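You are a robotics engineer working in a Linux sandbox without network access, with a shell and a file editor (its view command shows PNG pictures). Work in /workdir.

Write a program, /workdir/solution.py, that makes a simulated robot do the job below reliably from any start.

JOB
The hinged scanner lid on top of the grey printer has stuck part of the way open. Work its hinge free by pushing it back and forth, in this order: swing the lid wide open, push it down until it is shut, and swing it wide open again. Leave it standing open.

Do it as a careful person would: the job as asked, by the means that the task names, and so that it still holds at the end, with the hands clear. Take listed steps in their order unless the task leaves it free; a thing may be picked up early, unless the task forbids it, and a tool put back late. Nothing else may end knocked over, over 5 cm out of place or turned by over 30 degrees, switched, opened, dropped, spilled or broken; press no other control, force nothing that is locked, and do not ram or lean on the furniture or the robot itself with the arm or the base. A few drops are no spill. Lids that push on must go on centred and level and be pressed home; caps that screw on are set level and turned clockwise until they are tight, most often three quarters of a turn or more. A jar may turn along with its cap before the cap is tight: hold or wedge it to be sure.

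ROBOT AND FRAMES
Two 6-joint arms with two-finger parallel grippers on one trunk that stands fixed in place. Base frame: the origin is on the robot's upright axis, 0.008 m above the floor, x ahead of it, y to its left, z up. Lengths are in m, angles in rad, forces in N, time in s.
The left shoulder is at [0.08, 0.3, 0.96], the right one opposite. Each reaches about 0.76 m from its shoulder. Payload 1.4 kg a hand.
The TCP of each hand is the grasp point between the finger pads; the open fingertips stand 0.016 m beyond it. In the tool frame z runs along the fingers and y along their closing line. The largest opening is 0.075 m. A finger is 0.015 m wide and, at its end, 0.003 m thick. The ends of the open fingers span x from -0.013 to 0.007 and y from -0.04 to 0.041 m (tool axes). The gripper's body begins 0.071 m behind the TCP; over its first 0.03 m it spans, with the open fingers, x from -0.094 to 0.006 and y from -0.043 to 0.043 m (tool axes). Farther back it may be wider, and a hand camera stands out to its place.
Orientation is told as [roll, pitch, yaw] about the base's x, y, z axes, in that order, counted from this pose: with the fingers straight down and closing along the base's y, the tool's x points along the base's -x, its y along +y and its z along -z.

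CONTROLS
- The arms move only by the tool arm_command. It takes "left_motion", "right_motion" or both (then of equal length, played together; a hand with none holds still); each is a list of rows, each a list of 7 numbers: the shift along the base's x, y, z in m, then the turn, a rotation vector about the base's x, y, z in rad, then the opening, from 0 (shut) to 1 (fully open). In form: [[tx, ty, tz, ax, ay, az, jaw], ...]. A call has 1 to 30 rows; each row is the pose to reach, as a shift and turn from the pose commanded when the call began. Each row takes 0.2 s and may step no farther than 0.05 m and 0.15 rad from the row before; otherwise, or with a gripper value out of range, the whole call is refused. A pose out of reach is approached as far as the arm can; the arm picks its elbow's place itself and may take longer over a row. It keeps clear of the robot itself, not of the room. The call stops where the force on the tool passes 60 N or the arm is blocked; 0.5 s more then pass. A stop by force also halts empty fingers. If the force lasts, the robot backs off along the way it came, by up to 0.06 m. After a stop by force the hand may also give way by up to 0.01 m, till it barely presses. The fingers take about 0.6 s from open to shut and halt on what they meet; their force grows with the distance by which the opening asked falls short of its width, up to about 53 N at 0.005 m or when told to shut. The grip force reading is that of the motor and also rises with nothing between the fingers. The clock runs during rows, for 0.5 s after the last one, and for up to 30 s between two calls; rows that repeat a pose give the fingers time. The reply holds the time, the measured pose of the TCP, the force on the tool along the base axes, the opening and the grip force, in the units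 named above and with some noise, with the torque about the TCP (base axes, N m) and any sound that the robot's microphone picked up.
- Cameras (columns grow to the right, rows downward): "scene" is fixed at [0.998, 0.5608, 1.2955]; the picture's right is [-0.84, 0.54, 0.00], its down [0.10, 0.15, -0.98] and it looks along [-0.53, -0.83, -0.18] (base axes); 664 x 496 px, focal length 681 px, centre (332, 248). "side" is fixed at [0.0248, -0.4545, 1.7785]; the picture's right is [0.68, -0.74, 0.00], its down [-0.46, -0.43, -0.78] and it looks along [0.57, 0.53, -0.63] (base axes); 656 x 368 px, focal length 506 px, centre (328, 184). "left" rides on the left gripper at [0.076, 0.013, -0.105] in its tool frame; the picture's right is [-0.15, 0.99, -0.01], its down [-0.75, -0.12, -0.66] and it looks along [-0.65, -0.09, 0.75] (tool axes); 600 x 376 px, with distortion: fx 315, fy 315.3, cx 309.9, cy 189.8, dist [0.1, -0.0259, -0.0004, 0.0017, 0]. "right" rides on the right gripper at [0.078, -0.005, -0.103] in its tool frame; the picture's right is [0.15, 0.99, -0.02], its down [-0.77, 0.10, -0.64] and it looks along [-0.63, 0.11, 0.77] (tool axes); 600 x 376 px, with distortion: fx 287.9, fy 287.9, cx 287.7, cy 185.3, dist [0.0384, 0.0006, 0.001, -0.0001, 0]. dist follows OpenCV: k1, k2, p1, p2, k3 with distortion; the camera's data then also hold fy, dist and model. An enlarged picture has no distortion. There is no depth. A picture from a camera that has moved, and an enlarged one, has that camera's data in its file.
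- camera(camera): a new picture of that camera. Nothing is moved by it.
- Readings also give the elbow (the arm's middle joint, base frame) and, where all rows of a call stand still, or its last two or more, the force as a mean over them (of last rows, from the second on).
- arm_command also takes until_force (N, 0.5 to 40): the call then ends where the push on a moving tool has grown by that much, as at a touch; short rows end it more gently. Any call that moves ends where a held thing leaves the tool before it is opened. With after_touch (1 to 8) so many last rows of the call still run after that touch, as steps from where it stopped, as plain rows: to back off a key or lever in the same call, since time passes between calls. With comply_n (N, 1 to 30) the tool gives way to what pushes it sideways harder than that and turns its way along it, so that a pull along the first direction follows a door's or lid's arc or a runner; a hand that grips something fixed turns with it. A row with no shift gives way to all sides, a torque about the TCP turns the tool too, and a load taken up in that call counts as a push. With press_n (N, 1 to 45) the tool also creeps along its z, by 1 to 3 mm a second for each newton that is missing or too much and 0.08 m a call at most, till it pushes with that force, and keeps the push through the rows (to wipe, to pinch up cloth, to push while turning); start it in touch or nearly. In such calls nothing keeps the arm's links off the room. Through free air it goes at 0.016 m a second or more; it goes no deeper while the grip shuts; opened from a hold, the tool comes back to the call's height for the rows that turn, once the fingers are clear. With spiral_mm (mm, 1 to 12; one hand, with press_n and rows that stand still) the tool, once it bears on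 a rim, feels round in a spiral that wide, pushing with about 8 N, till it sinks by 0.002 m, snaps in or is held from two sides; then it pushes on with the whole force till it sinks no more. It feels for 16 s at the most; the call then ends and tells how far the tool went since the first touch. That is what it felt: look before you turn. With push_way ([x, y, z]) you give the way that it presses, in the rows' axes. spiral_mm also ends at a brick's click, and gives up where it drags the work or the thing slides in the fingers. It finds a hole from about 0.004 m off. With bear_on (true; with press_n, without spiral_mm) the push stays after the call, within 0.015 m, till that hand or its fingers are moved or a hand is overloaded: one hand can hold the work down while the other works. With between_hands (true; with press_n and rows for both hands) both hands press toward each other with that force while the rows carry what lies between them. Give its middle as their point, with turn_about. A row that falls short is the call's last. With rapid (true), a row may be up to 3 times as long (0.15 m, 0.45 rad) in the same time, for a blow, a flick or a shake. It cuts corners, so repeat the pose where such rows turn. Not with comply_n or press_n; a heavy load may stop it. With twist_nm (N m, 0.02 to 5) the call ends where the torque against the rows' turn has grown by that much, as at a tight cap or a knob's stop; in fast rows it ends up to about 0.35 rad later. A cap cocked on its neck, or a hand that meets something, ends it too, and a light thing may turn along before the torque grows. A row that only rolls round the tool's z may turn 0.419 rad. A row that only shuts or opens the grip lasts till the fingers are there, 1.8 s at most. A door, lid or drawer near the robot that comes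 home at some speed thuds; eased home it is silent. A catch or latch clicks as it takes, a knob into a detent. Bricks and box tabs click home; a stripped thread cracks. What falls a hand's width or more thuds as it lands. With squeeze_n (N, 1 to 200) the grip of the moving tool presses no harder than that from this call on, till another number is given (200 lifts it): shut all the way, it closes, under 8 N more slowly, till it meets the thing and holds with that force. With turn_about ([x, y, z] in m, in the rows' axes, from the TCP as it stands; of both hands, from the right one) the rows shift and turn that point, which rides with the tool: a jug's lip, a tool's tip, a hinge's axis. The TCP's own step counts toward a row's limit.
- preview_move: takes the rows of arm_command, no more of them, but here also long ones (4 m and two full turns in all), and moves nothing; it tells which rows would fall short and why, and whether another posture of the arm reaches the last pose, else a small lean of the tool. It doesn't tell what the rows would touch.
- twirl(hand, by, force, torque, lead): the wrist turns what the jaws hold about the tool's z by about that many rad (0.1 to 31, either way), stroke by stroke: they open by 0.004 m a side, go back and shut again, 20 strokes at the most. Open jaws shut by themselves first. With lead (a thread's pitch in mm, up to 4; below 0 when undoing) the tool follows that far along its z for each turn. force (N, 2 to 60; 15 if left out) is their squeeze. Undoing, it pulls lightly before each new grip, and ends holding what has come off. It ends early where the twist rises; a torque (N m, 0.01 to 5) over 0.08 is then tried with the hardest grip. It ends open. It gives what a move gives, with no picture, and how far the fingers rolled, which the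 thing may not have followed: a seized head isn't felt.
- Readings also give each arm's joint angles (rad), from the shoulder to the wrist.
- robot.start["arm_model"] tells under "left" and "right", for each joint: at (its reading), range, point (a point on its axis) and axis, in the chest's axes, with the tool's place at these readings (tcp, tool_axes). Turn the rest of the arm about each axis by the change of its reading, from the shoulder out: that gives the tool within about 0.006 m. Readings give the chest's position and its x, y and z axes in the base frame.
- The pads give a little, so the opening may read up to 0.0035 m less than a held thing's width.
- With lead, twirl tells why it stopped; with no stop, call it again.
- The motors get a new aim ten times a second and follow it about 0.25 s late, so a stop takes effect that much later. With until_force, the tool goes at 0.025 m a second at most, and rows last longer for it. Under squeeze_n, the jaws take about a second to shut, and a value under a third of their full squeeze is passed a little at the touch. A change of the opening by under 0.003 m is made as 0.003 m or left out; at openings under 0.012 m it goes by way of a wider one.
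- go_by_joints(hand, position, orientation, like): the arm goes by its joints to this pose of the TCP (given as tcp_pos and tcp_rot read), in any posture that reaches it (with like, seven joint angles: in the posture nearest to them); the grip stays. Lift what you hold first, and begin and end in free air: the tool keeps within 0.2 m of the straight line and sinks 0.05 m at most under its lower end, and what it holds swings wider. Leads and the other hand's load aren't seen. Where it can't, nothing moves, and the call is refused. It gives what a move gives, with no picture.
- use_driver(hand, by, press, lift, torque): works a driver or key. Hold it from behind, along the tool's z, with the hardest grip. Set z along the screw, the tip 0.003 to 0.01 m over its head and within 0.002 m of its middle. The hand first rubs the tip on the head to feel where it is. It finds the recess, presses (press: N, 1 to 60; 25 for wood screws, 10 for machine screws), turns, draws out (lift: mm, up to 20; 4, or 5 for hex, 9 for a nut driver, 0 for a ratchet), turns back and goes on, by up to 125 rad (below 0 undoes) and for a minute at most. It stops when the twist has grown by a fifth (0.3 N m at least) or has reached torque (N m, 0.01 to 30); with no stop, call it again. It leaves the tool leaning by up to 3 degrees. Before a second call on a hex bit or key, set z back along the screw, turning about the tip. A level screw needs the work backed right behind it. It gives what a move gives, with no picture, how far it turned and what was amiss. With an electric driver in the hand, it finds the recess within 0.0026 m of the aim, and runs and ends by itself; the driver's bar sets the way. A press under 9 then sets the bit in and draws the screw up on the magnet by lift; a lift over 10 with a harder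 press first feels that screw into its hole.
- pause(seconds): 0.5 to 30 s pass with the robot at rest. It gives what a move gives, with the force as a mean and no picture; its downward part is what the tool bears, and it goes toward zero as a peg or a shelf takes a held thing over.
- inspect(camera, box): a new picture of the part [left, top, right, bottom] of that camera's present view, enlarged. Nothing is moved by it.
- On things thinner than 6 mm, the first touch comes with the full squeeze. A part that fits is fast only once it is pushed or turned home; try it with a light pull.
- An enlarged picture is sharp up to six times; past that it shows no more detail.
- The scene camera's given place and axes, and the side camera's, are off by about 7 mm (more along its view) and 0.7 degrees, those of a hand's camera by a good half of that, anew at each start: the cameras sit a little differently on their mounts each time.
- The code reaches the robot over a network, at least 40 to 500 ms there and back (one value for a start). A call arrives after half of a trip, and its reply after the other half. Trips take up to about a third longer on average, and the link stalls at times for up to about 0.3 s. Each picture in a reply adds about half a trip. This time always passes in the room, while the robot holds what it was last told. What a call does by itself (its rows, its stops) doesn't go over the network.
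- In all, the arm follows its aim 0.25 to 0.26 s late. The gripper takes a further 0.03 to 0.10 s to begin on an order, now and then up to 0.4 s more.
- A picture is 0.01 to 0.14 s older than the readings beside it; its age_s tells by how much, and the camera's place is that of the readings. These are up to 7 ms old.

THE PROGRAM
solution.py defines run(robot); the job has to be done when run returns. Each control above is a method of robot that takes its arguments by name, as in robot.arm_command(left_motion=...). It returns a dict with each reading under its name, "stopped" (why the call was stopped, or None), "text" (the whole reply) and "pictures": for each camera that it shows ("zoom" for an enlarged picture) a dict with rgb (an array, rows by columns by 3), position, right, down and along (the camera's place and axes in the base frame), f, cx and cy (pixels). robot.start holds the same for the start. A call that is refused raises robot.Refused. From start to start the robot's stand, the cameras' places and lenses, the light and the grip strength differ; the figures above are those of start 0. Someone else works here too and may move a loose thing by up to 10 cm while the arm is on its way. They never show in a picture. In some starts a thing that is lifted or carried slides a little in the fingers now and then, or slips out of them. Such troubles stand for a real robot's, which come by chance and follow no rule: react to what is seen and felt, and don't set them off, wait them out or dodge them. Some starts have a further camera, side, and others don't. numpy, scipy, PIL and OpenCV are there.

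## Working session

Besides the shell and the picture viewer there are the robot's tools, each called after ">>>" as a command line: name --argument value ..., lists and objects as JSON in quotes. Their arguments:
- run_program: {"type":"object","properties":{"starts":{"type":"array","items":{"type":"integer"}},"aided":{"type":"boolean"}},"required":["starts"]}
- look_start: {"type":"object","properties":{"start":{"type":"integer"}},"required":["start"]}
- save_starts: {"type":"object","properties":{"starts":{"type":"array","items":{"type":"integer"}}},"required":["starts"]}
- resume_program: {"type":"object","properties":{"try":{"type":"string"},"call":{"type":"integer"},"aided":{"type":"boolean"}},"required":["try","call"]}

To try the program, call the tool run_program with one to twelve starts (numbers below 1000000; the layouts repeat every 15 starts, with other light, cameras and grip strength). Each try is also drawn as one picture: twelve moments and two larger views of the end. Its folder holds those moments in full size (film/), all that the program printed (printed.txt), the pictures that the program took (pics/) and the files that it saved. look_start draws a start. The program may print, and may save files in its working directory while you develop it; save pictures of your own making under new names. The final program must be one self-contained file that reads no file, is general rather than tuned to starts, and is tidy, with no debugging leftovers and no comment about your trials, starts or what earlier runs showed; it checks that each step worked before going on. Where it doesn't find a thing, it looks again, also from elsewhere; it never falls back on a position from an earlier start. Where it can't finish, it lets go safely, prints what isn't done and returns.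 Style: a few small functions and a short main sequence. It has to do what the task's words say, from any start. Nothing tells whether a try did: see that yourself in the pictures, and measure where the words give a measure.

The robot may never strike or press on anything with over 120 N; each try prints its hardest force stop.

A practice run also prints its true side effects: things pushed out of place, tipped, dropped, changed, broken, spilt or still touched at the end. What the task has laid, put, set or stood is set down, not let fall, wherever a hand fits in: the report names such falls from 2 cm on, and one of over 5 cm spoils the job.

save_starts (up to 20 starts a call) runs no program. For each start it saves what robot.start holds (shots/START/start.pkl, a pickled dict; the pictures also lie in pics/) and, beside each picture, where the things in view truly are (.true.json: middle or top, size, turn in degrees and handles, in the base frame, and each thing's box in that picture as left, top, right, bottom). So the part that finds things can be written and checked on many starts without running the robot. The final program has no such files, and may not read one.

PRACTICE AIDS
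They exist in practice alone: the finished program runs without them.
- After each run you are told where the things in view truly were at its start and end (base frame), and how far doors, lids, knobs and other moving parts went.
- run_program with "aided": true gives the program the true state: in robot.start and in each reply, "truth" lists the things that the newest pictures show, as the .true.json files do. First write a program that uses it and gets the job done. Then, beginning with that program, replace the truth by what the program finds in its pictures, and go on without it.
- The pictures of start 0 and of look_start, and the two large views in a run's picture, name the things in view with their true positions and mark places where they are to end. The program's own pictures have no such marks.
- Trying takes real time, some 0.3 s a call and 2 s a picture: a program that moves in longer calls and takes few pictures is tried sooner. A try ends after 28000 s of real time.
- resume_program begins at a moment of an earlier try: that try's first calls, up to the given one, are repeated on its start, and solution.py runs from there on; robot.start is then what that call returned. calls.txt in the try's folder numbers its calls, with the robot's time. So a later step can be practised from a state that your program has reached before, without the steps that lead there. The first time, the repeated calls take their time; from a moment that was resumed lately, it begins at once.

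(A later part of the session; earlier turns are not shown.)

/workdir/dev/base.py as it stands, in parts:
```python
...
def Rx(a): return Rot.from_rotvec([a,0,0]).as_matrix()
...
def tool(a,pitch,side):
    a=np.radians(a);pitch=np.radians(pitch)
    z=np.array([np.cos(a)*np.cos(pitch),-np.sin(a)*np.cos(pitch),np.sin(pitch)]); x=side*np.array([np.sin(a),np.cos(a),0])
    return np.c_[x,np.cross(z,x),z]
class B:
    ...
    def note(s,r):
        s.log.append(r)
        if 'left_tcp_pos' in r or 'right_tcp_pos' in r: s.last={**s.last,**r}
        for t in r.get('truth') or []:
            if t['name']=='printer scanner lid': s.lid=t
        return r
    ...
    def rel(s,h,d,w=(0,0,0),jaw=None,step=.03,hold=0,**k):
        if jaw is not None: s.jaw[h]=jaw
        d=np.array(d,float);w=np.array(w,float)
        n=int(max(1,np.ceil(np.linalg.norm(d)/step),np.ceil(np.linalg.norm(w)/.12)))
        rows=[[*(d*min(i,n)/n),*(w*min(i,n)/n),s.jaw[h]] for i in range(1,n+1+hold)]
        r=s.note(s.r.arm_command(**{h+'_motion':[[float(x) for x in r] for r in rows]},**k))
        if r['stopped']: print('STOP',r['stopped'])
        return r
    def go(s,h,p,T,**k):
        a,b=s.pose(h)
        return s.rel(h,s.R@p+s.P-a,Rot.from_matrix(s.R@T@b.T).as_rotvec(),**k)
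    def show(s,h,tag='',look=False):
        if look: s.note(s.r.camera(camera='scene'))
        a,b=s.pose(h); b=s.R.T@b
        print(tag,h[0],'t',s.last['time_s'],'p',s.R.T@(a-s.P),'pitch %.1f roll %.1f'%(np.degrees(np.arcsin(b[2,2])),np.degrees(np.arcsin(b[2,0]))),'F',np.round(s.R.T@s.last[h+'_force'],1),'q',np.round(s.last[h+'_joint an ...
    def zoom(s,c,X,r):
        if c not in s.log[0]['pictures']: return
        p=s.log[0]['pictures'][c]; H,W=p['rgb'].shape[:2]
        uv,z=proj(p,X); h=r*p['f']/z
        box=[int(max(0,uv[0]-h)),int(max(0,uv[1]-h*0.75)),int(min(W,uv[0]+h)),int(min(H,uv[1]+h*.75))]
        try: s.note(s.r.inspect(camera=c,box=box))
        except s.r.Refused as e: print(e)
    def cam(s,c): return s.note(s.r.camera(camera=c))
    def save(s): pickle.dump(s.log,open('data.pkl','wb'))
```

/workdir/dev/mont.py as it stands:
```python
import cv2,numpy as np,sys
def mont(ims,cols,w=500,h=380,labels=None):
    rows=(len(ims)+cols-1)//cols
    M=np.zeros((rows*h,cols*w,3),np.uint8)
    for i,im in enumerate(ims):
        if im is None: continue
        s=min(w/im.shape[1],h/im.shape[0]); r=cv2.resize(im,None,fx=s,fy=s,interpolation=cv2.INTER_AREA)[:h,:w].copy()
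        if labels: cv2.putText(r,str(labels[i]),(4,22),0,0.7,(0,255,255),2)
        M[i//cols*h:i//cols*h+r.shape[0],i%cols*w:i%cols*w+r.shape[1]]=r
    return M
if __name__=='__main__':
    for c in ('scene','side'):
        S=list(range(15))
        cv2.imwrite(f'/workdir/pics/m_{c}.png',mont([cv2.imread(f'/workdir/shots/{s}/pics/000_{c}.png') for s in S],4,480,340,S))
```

View /workdir/pics/z2.png

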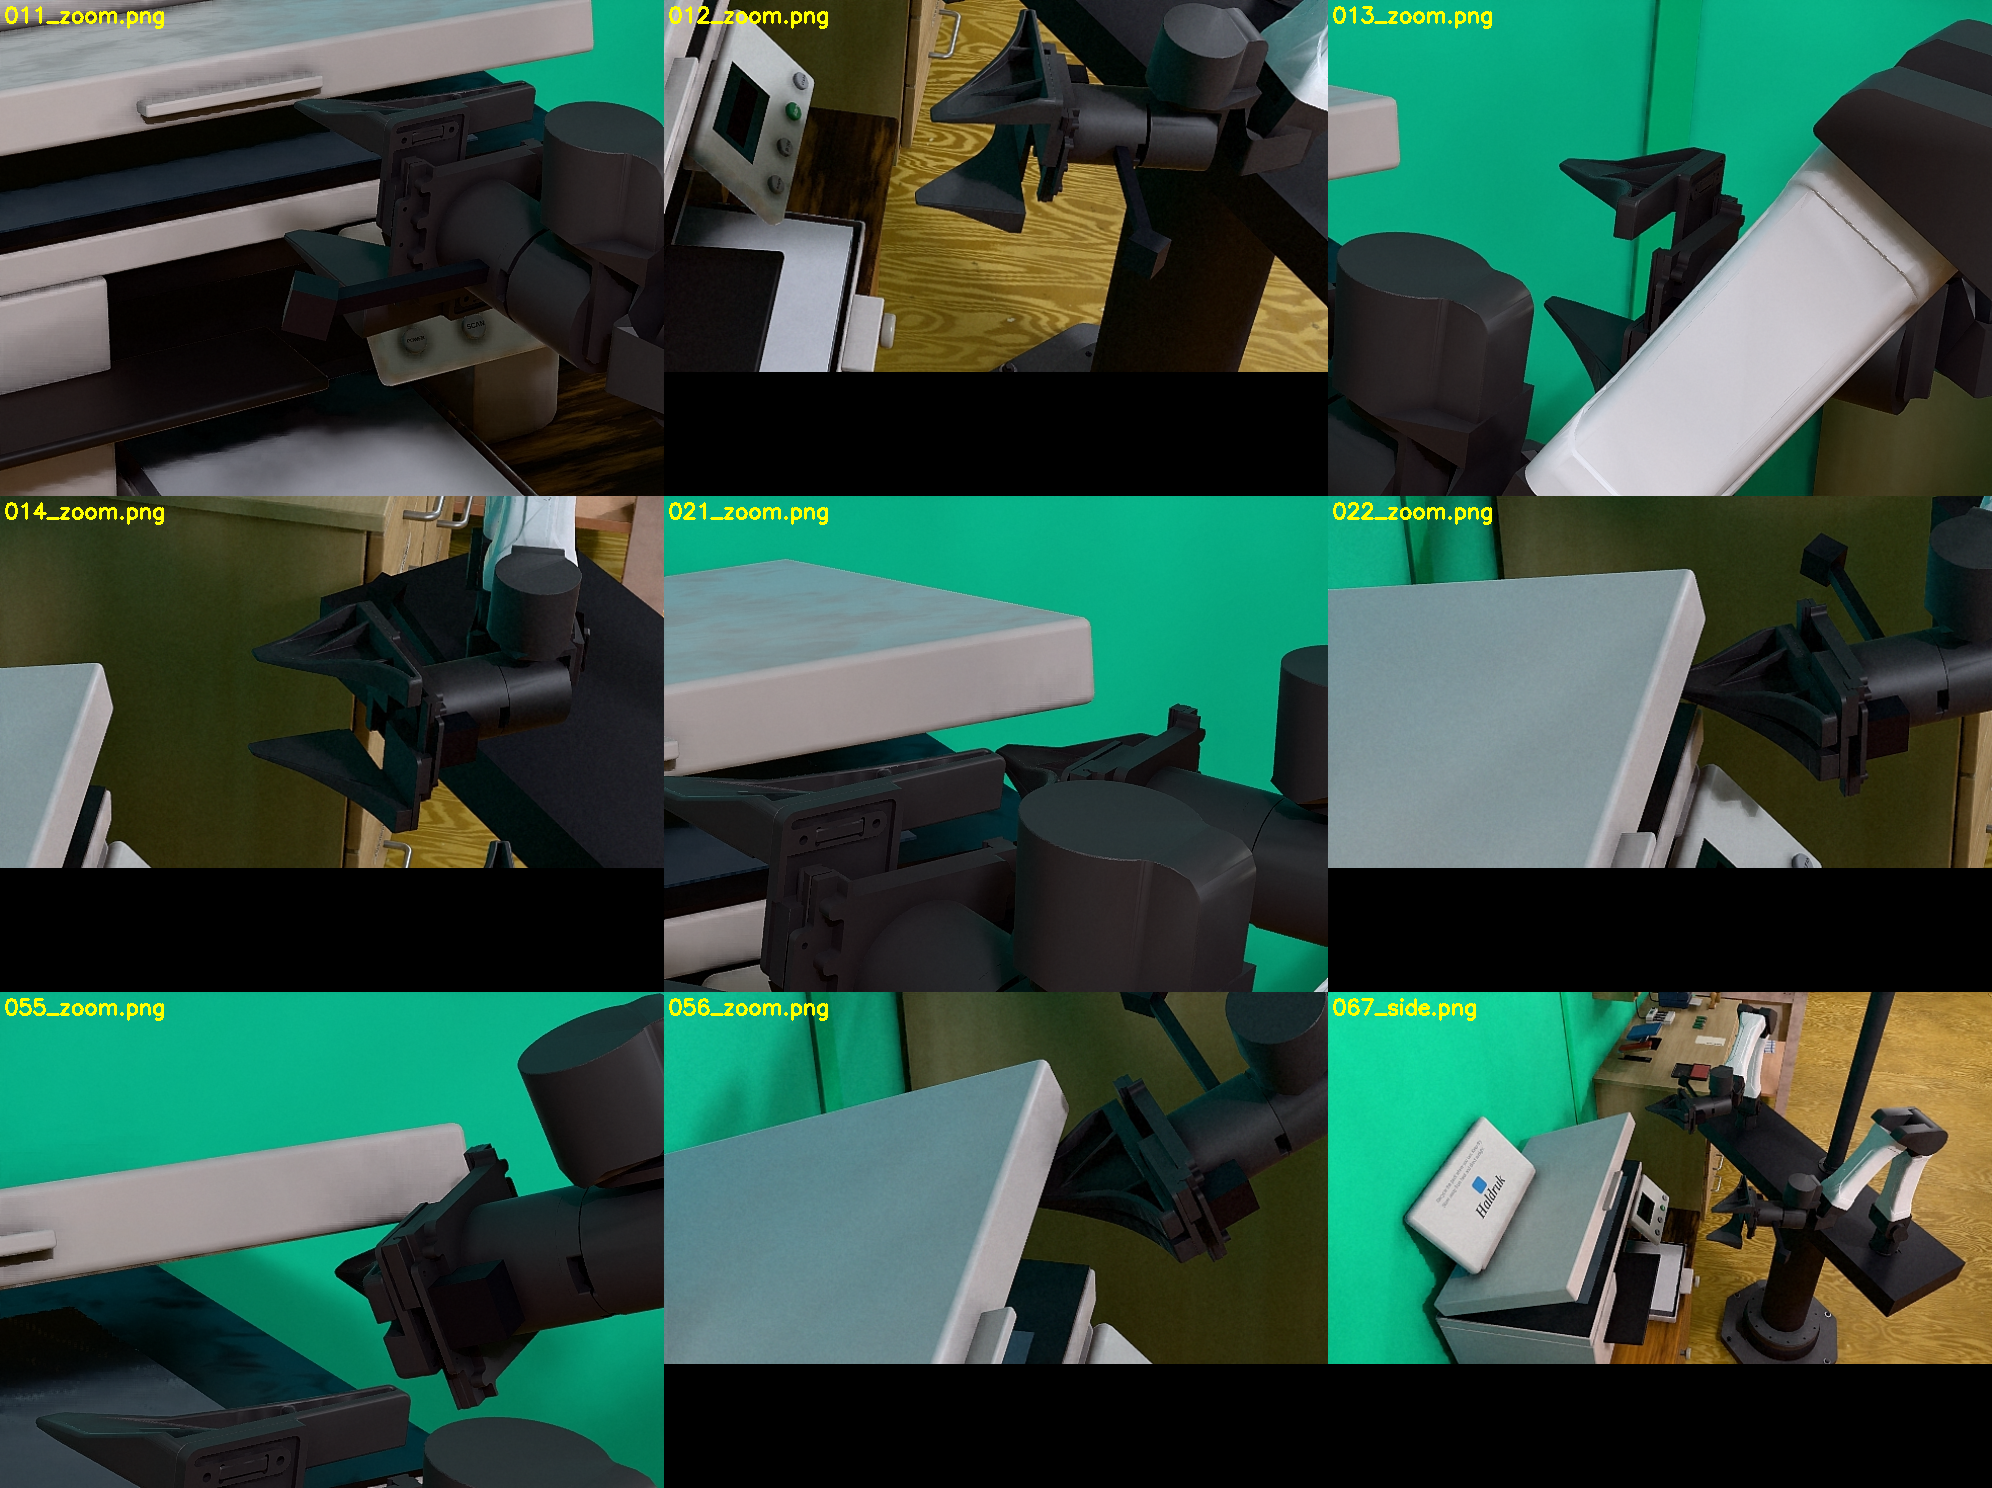

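```bash
cd /workdir; tail -12 runs/003_start3/calls.txt; cat dev/base.py > solution.py; cat >> solution.py <<'E'
def run(robot):
    b=B(robot)
    try: exp(b)
    finally: b.save()
def exp(b):
    b.log[0]={'pictures':{**b.cam('scene')['pictures'],**b.cam('side')['pictures']}}
    print(b.log[-1]['truth'])
    a=np.radians(b.lid['now'])
    for u in (.223,-.106):
        X=b.P+b.R@Rx(a)@[u,.045,.21]
        b.zoom('side',X,.1); b.zoom('scene',X,.1)
    b.zoom('side',b.P+b.R@[.275,0,0],.1); b.zoom('scene',b.P+b.R@[.275,0,0],.1)
    b.go('right',[-.42,.25,.2],tool(60,0,-1))
    b.go('right',[-.40,.06,.2],tool(35,0,-1)); b.show('right')
    b.cam('right')
    b.note(b.r.inspect(camera='right',box=[200,20,440,170]))
E
```

```text
52 44.2 s inspect
53 44.4 s inspect
54 44.5 s camera
55 46.4 s arm_command
56 46.5 s camera
57 49.1 s arm_command
58 49.2 s camera
59 59.8 s pause
60 59.9 s camera
61 60.1 s camera
62 60.2 s camera
63 60.4 s camera
```

>>> resume_program --try "003_start3" --call 60 --aided true

```text
start 3: the program ran to its end; ended at 65 s after 12 calls; force stops 0; side effects: none; picture: runs/004_start3/film.png
truly, at the start (base frame, m): printer scanner lid middle [0.803, -0.052, 1.031], turned to 10.8 degrees (shut 0.0, open 36.0); printer clean button middle [0.464, -0.096, 0.872], slid to -0.0 (shut 0.0, open 0.003); printer copy button middle [0.488, -0.064, 0.872], slid to -0.0 (shut 0.0, open 0.003); printer scan button middle [0.516, -0.029, 0.872], slid to -0.0 (shut 0.0, open 0.003); printer power button middle [0.544, 0.007, 0.872], slid to -0.0 (shut 0.0, open 0.003); dresser top right drawer middle [0.561, -0.086, 0.598], slid to 0.0 (shut 0.0, open 0.304); paper stack middle [0.636, -0.001, 0.754], turned -128.0 degrees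; printer paper tray middle [0.645, -0.008, 0.742], slid to 0.0 (shut 0.0, open 0.17); shredder mode dial middle [0.486, 0.376, 0.469], turned to 0.0 degrees (shut 0.0, open 120.0)
truly, at the end (base frame, m): printer scanner lid middle [0.818, -0.062, 1.054], turned to 21.3 degrees (shut 0.0, open 36.0); printer power button middle [0.547, 0.0, 0.872], slid to -0.0 (shut 0.0, open 0.003); printer scan button middle [0.52, -0.036, 0.872], slid to -0.0 (shut 0.0, open 0.003); paper stack middle [0.64, -0.006, 0.754], turned -127.0 degrees; printer paper tray middle [0.649, -0.013, 0.742], slid to 0.0 (shut 0.0, open 0.17); printer middle [0.756, -0.03, 0.846], turned -127.0 degrees
truly, parts that move: printer scanner lid turns from 0 (shut) to 36 (open) degrees: 10.8 at the start, 10.8 to 21.3 on the way, 21.3 at the end; printer clean button slides from 0 (shut) to 3 (open) mm: -0 at the start, -0 to -0 on the way, -0 at the end; printer copy button slides from 0 (shut) to 3 (open) mm: -0 at the start, -0 to -0 on the way, -0 at the end; printer scan button slides from 0 (shut) to 3 (open) mm: -0 at the start, -0 to -0 on the way, -0 at the end; printer power button slides from 0 (shut) to 3 (open) mm: -0 at the start, -0 to -0 on the way, -0 at the end; dresser top right drawer slides from 0 (shut) to 304 (open) mm: 0 at the start, 0 to 0 on the way, 0 at the end; printer paper tray slides from 0 (shut) to 170 (open) mm: 0 at the start, 0 to 0 on the way, 0 at the end; shredder mode dial turns from 0 (shut) to 120 (open) degrees: 0 at the start, 0 to 0 on the way, 0 at the end
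[{'name': 'printer scanner lid', 'centre': [0.818, -0.062, 1.054], 'handles': [[0.67, 0.033, 1.098]], 'moves': 'turns', 'axis': [0.6, 0.8, 0.0], 'pivot': [0.905, -0.141, 0.969], 'now': 21.3, 'shut_open': [0.0, 36.0]}, {'name': 'printer clean button', 'centre': [0.47, -0.104, 0.872], 'handles': [[0.468, -0.103, 0.874]], 'moves': 'slides', 'axis': [0.59, -0.44, -0.67], 'now': -0.0, 'shut_open': [0.0, 0.003]}, {'name': 'printer copy button', 'centre': [0.494, -0.072, 0.872], 'handles': [[0.492, -0.07, 0.874]], 'moves': 'slides', 'axis': [0.59, -0.44, -0.67], 'now': -0.0, 'shut_open': [0.0, 0.003]}, {'name': 'printer power button', 'centre': [0.547, 0.0, 0.872], 'handles': [[0.545, 0.002, 0.874]], 'moves': 'slides', 'axis': [0.59, -0.44, -0.67], 'now': -0.0, 'shut_open': [0.0, 0.003]}, {'name': 'printer scan button', 'centre': [0.52, -0.036, 0.872], 'handles': [[0.519, -0.034, 0.874]], 'moves': 'slides', 'axis': [0.59, -0.44, -0.67], 'now': -0.0, 'shut_open': [0.0, 0.003]}, {'name': 'paper stack', 'centre': [0.64, -0.006, 0.754], 'size': [0.216, 0.279, 0.024], 'yaw': -127.0, 'tilt': 0, 'foot_top_z': [0.742, 0.766]}, {'name': 'printer paper tray', 'centre': [0.649, -0.013, 0.742], 'handles': [[0.506, 0.094, 0.752]], 'moves': 'slides', 'axis': [-0.8, 0.6, 0.0], 'now': 0.0, 'shut_open': [0.0, 0.17]}, {'name': 'printer', 'centre': [0.756, -0.03, 0.846], 'size': [0.55, 0.411, 0.234], 'yaw': -127.0, 'tilt': 0, 'foot_top_z': [0.729, 0.962]}]
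 r t 65.0 p [-0.402  0.064  0.202] pitch -0.1 roll 0.5 F [-1.6  6.8 -3. ] q [-0.34  0.25  0.    1.74 -0.42  0.91 -1.58] lid
```

```bash
cd /workdir; cat > dev/show.py <<'E'
import sys,glob; sys.path.insert(0,'/workdir/dev')
from mont import *
fs=[]
for a in sys.argv[3:]: fs+=sorted(glob.glob(a))
c=int(sys.argv[2]); w=min(664,1992//c)
cv2.imwrite(sys.argv[1],mont([cv2.imread(f) for f in fs],c,w,w*3//4,[f.split('/')[1].split('start')[-1]+' '+f.split('/')[-1][:-4] for f in fs]))
E
python3 dev/show.py pics/z3.png 3 'runs/004_start3/pics/*zoom.png' 'runs/004_start3/pics/*right.png'
```

```text
(no output)
```

View /workdir/pics/z3.png

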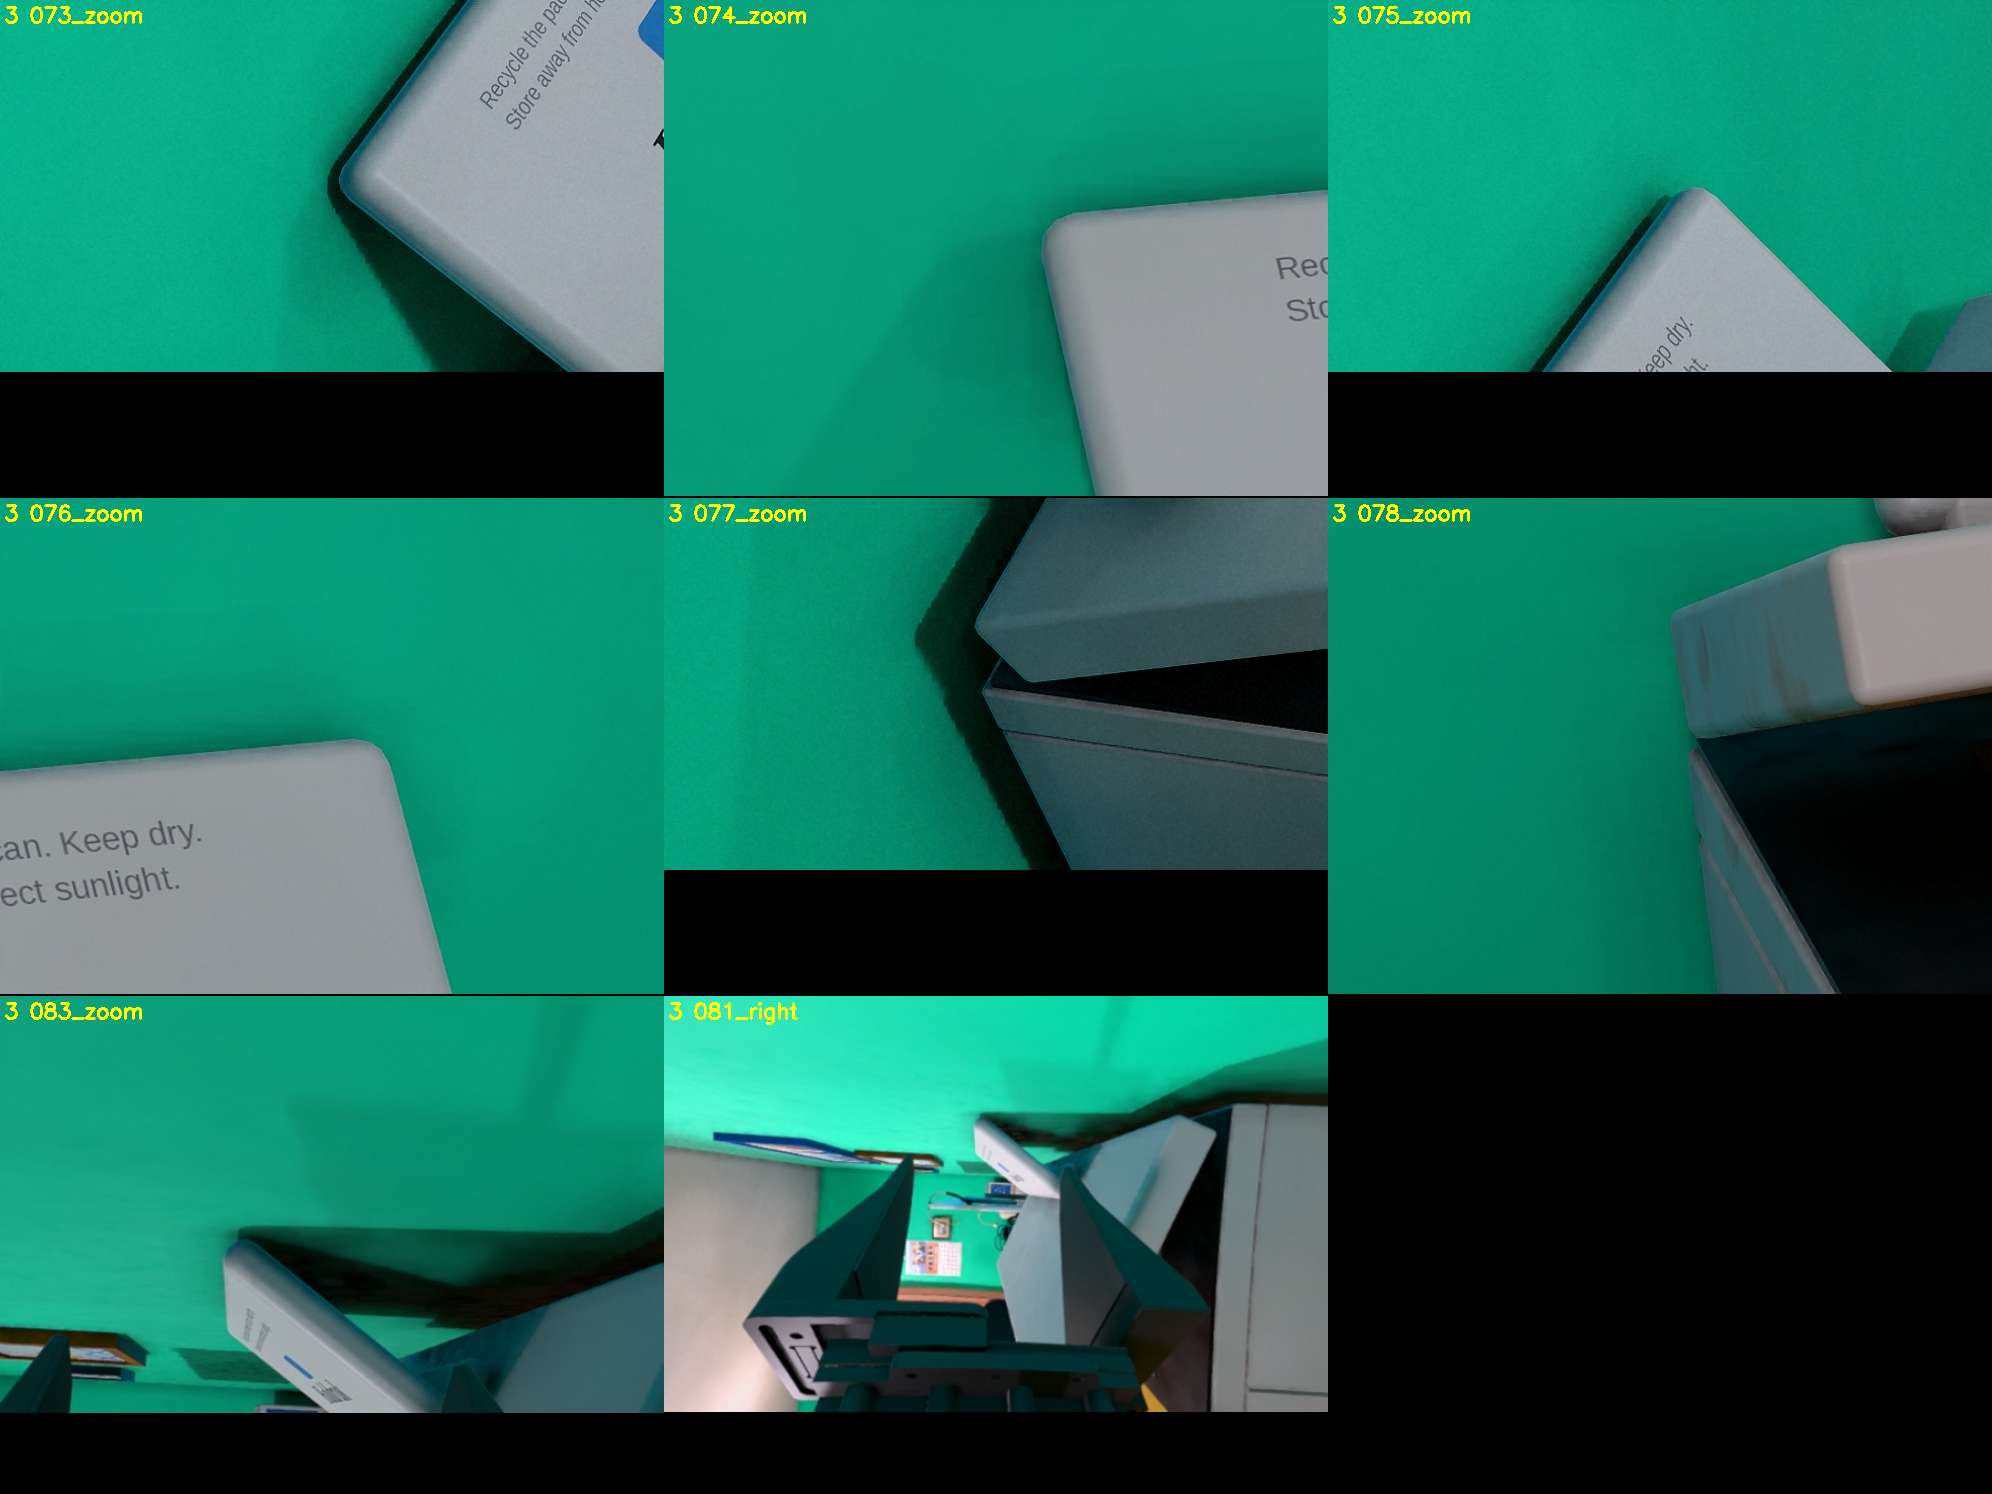

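```bash
cd /workdir; cat dev/base.py > solution.py; cat >> solution.py <<'E'
def run(robot):
    b=B(robot)
    try: exp(b)
    finally: b.save()
def exp(b):
    b.rel('left',[0,0,.1])
    for p,T in (([.22,.62,.08],tool(80,0,1)),([.2,.58,-.02],tool(80,-10,1)),([.12,.52,-.10],tool(80,-5,1)),([.28,.50,-.10],tool(95,-5,1))):
        b.go('left',p,T); b.show('left'); b.cam('left')
        b.note(b.r.inspect(camera='left',box=[150,0,450,190]))
    b.go('left',[.22,.62,.08],tool(80,0,1))
    b.go('left',[.3,.95,.08],tool(0,0,1))
    for c in ('scene','side'):
        b.zoom(c,b.P+b.R@[0,.3,-.1],.33); b.zoom(c,b.P+b.R@[0.05,.35,-.13],.18)
E
```

```text
(no output)
```

>>> run_program --starts '[3,13]' --aided true

```text
start 3: the program ran to its end; ended at 18 s after 19 calls; force stops 0; side effects: none; picture: runs/005_start3/film.png
truly, at the start (base frame, m): printer scanner lid middle [0.803, -0.052, 1.031], turned to 10.8 degrees (shut 0.0, open 36.0); printer clean button middle [0.464, -0.096, 0.872], slid to -0.0 (shut 0.0, open 0.003); printer copy button middle [0.488, -0.064, 0.872], slid to -0.0 (shut 0.0, open 0.003); printer scan button middle [0.516, -0.029, 0.872], slid to -0.0 (shut 0.0, open 0.003); printer power button middle [0.544, 0.007, 0.872], slid to -0.0 (shut 0.0, open 0.003); dresser top right drawer middle [0.561, -0.086, 0.598], slid to 0.0 (shut 0.0, open 0.304); paper stack middle [0.636, -0.001, 0.754], turned -128.0 degrees; printer paper tray middle [0.645, -0.008, 0.742], slid to 0.0 (shut 0.0, open 0.17); shredder mode dial middle [0.486, 0.376, 0.469], turned to 0.0 degrees (shut 0.0, open 120.0)
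truly, at the end (base frame, m): printer scanner lid middle [0.803, -0.052, 1.031], turned to 10.8 degrees (shut 0.0, open 36.0); printer clean button middle [0.464, -0.096, 0.872], slid to -0.0 (shut 0.0, open 0.003); printer copy button middle [0.488, -0.064, 0.872], slid to -0.0 (shut 0.0, open 0.003); printer scan button middle [0.516, -0.029, 0.872], slid to -0.0 (shut 0.0, open 0.003); printer power button middle [0.544, 0.007, 0.872], slid to -0.0 (shut 0.0, open 0.003); dresser top right drawer middle [0.561, -0.086, 0.598], slid to 0.0 (shut 0.0, open 0.304); paper stack middle [0.636, -0.001, 0.754], turned -128.0 degrees; printer paper tray middle [0.645, -0.008, 0.742], slid to 0.0 (shut 0.0, open 0.17)
truly, parts that move: printer scanner lid turns from 0 (shut) to 36 (open) degrees: 10.8 at the start, 10.8 to 10.8 on the way, 10.8 at the end; printer clean button slides from 0 (shut) to 3 (open) mm: -0 at the start, -0 to -0 on the way, -0 at the end; printer copy button slides from 0 (shut) to 3 (open) mm: -0 at the start, -0 to -0 on the way, -0 at the end; printer scan button slides from 0 (shut) to 3 (open) mm: -0 at the start, -0 to -0 on the way, -0 at the end; printer power button slides from 0 (shut) to 3 (open) mm: -0 at the start, -0 to -0 on the way, -0 at the end; dresser top right drawer slides from 0 (shut) to 304 (open) mm: 0 at the start, 0 to 0 on the way, 0 at the end; printer paper tray slides from 0 (shut) to 170 (open) mm: 0 at the start, 0 to 0 on the way, 0 at the end; shredder mode dial turns from 0 (shut) to 120 (open) degrees: 0 at the start, 0 to 0 on the way, 0 at the end
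 l t 6.3 p [0.218 0.62  0.084] pitch -0.4 roll -0.7 F [-4.7  0.8  2. ] q [-0.45  0.24  0.    2.26 -0.92  0.63 -1.57] lid 
 l t 8.0 p [ 0.203  0.581 -0.014] pitch -9.2 roll 0.3 F [1.  1.2 3.2] q [-0.32  0.44  0.    2.29 -0.92  0.77 -1.74] lid 
 l t 10.1 p [ 0.118  0.521 -0.119] pitch -8.8 roll -1.6 F [1.  1.4 7.4] q [-0.03  0.83  0.    2.37 -1.45  1.05 -1.63] lid 
 l t 12.1 p [ 0.28   0.498 -0.078] pitch -1.2 roll 2.6 F [-7.1  3.7  3.3] q [-0.34  1.08  0.    1.58 -1.04  0.49 -1.66] lid

start 13: the program ran to its end; ended at 17 s after 19 calls; force stops 0; side effects: none; picture: runs/005_start13/film.png
truly, at the start (base frame, m): printer scanner lid middle [0.768, -0.027, 1.017], turned to 10.8 degrees (shut 0.0, open 36.0); printer power button middle [0.508, 0.028, 0.858], slid to -0.0 (shut 0.0, open 0.003); paper stack middle [0.601, 0.021, 0.739], turned -127.0 degrees; printer paper tray middle [0.609, 0.014, 0.727], slid to 0.0 (shut 0.0, open 0.17); dresser top right drawer middle [0.528, -0.065, 0.584], slid to 0.0 (shut 0.0, open 0.304); shredder mode dial middle [0.444, 0.396, 0.455], turned to 0.0 degrees (shut 0.0, open 120.0)
truly, at the end (base frame, m): printer scanner lid middle [0.768, -0.027, 1.017], turned to 10.8 degrees (shut 0.0, open 36.0); printer clean button middle [0.43, -0.076, 0.858], slid to -0.0 (shut 0.0, open 0.003); printer copy button middle [0.454, -0.044, 0.858], slid to -0.0 (shut 0.0, open 0.003); printer scan button middle [0.481, -0.008, 0.858], slid to -0.0 (shut 0.0, open 0.003); printer power button middle [0.508, 0.028, 0.858], slid to -0.0 (shut 0.0, open 0.003); dresser top right drawer middle [0.528, -0.065, 0.584], slid to 0.0 (shut 0.0, open 0.304); paper stack middle [0.601, 0.021, 0.739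], turned -127.0 degrees; printer paper tray middle [0.609, 0.014, 0.727], slid to 0.0 (shut 0.0, open 0.17)
truly, parts that move: printer scanner lid turns from 0 (shut) to 36 (open) degrees: 10.8 at the start, 10.8 to 10.8 on the way, 10.8 at the end; printer power button slides from 0 (shut) to 3 (open) mm: -0 at the start, -0 to -0 on the way, -0 at the end; printer paper tray slides from 0 (shut) to 170 (open) mm: 0 at the start, 0 to 0 on the way, 0 at the end; dresser top right drawer slides from 0 (shut) to 304 (open) mm: 0 at the start, 0 to 0 on the way, 0 at the end; shredder mode dial turns from 0 (shut) to 120 (open) degrees: 0 at the start, 0 to 0 on the way, 0 at the end; printer clean button slides from 0 (shut) to 3 (open) mm: -0 at the start, -0 to -0 on the way, -0 at the end; printer copy button slides from 0 (shut) to 3 (open) mm: -0 at the start, -0 to -0 on the way, -0 at the end; printer scan button slides from 0 (shut) to 3 (open) mm: -0 at the start, -0 to -0 on the way, -0 at the end
 l t 6.0 p [0.218 0.621 0.083] pitch -0.3 roll -0.8 F [-4.7  0.8  1.8] q [-0.56  0.19  0.    2.42 -1.03  0.53 -1.57] lid 
 l t 7.8 p [ 0.201  0.579 -0.016] pitch -9.4 roll 0.7 F [-0.1  1.3 -1.1] q [-0.41  0.41  0.    2.44 -1.03  0.7  -1.78] lid 
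 l t 9.4 p [ 0.144  0.535 -0.076] pitch -7.0 roll 0.8 F [1.  0.  3.4] q [-0.19  0.72  0.    2.52 -1.52  0.91 -1.68] lid 
 l t 11.3 p [ 0.276  0.499 -0.097] pitch -4.9 roll -0.5 F [-5.9  2.3  3.6] q [-0.41  1.03  0.    1.78 -1.04  0.45 -1.74] lid
```

```bash
cd /workdir; python3 dev/show.py pics/z4.png 3 'runs/005_start3/pics/00[1-9]*.png' 'runs/005_start3/pics/0[1-9]*.png';  python3 dev/show.py pics/z5.png 2 $(ls runs/005_start13/pics/*zoom.png | tail -4)
```

```text
(no output)
```

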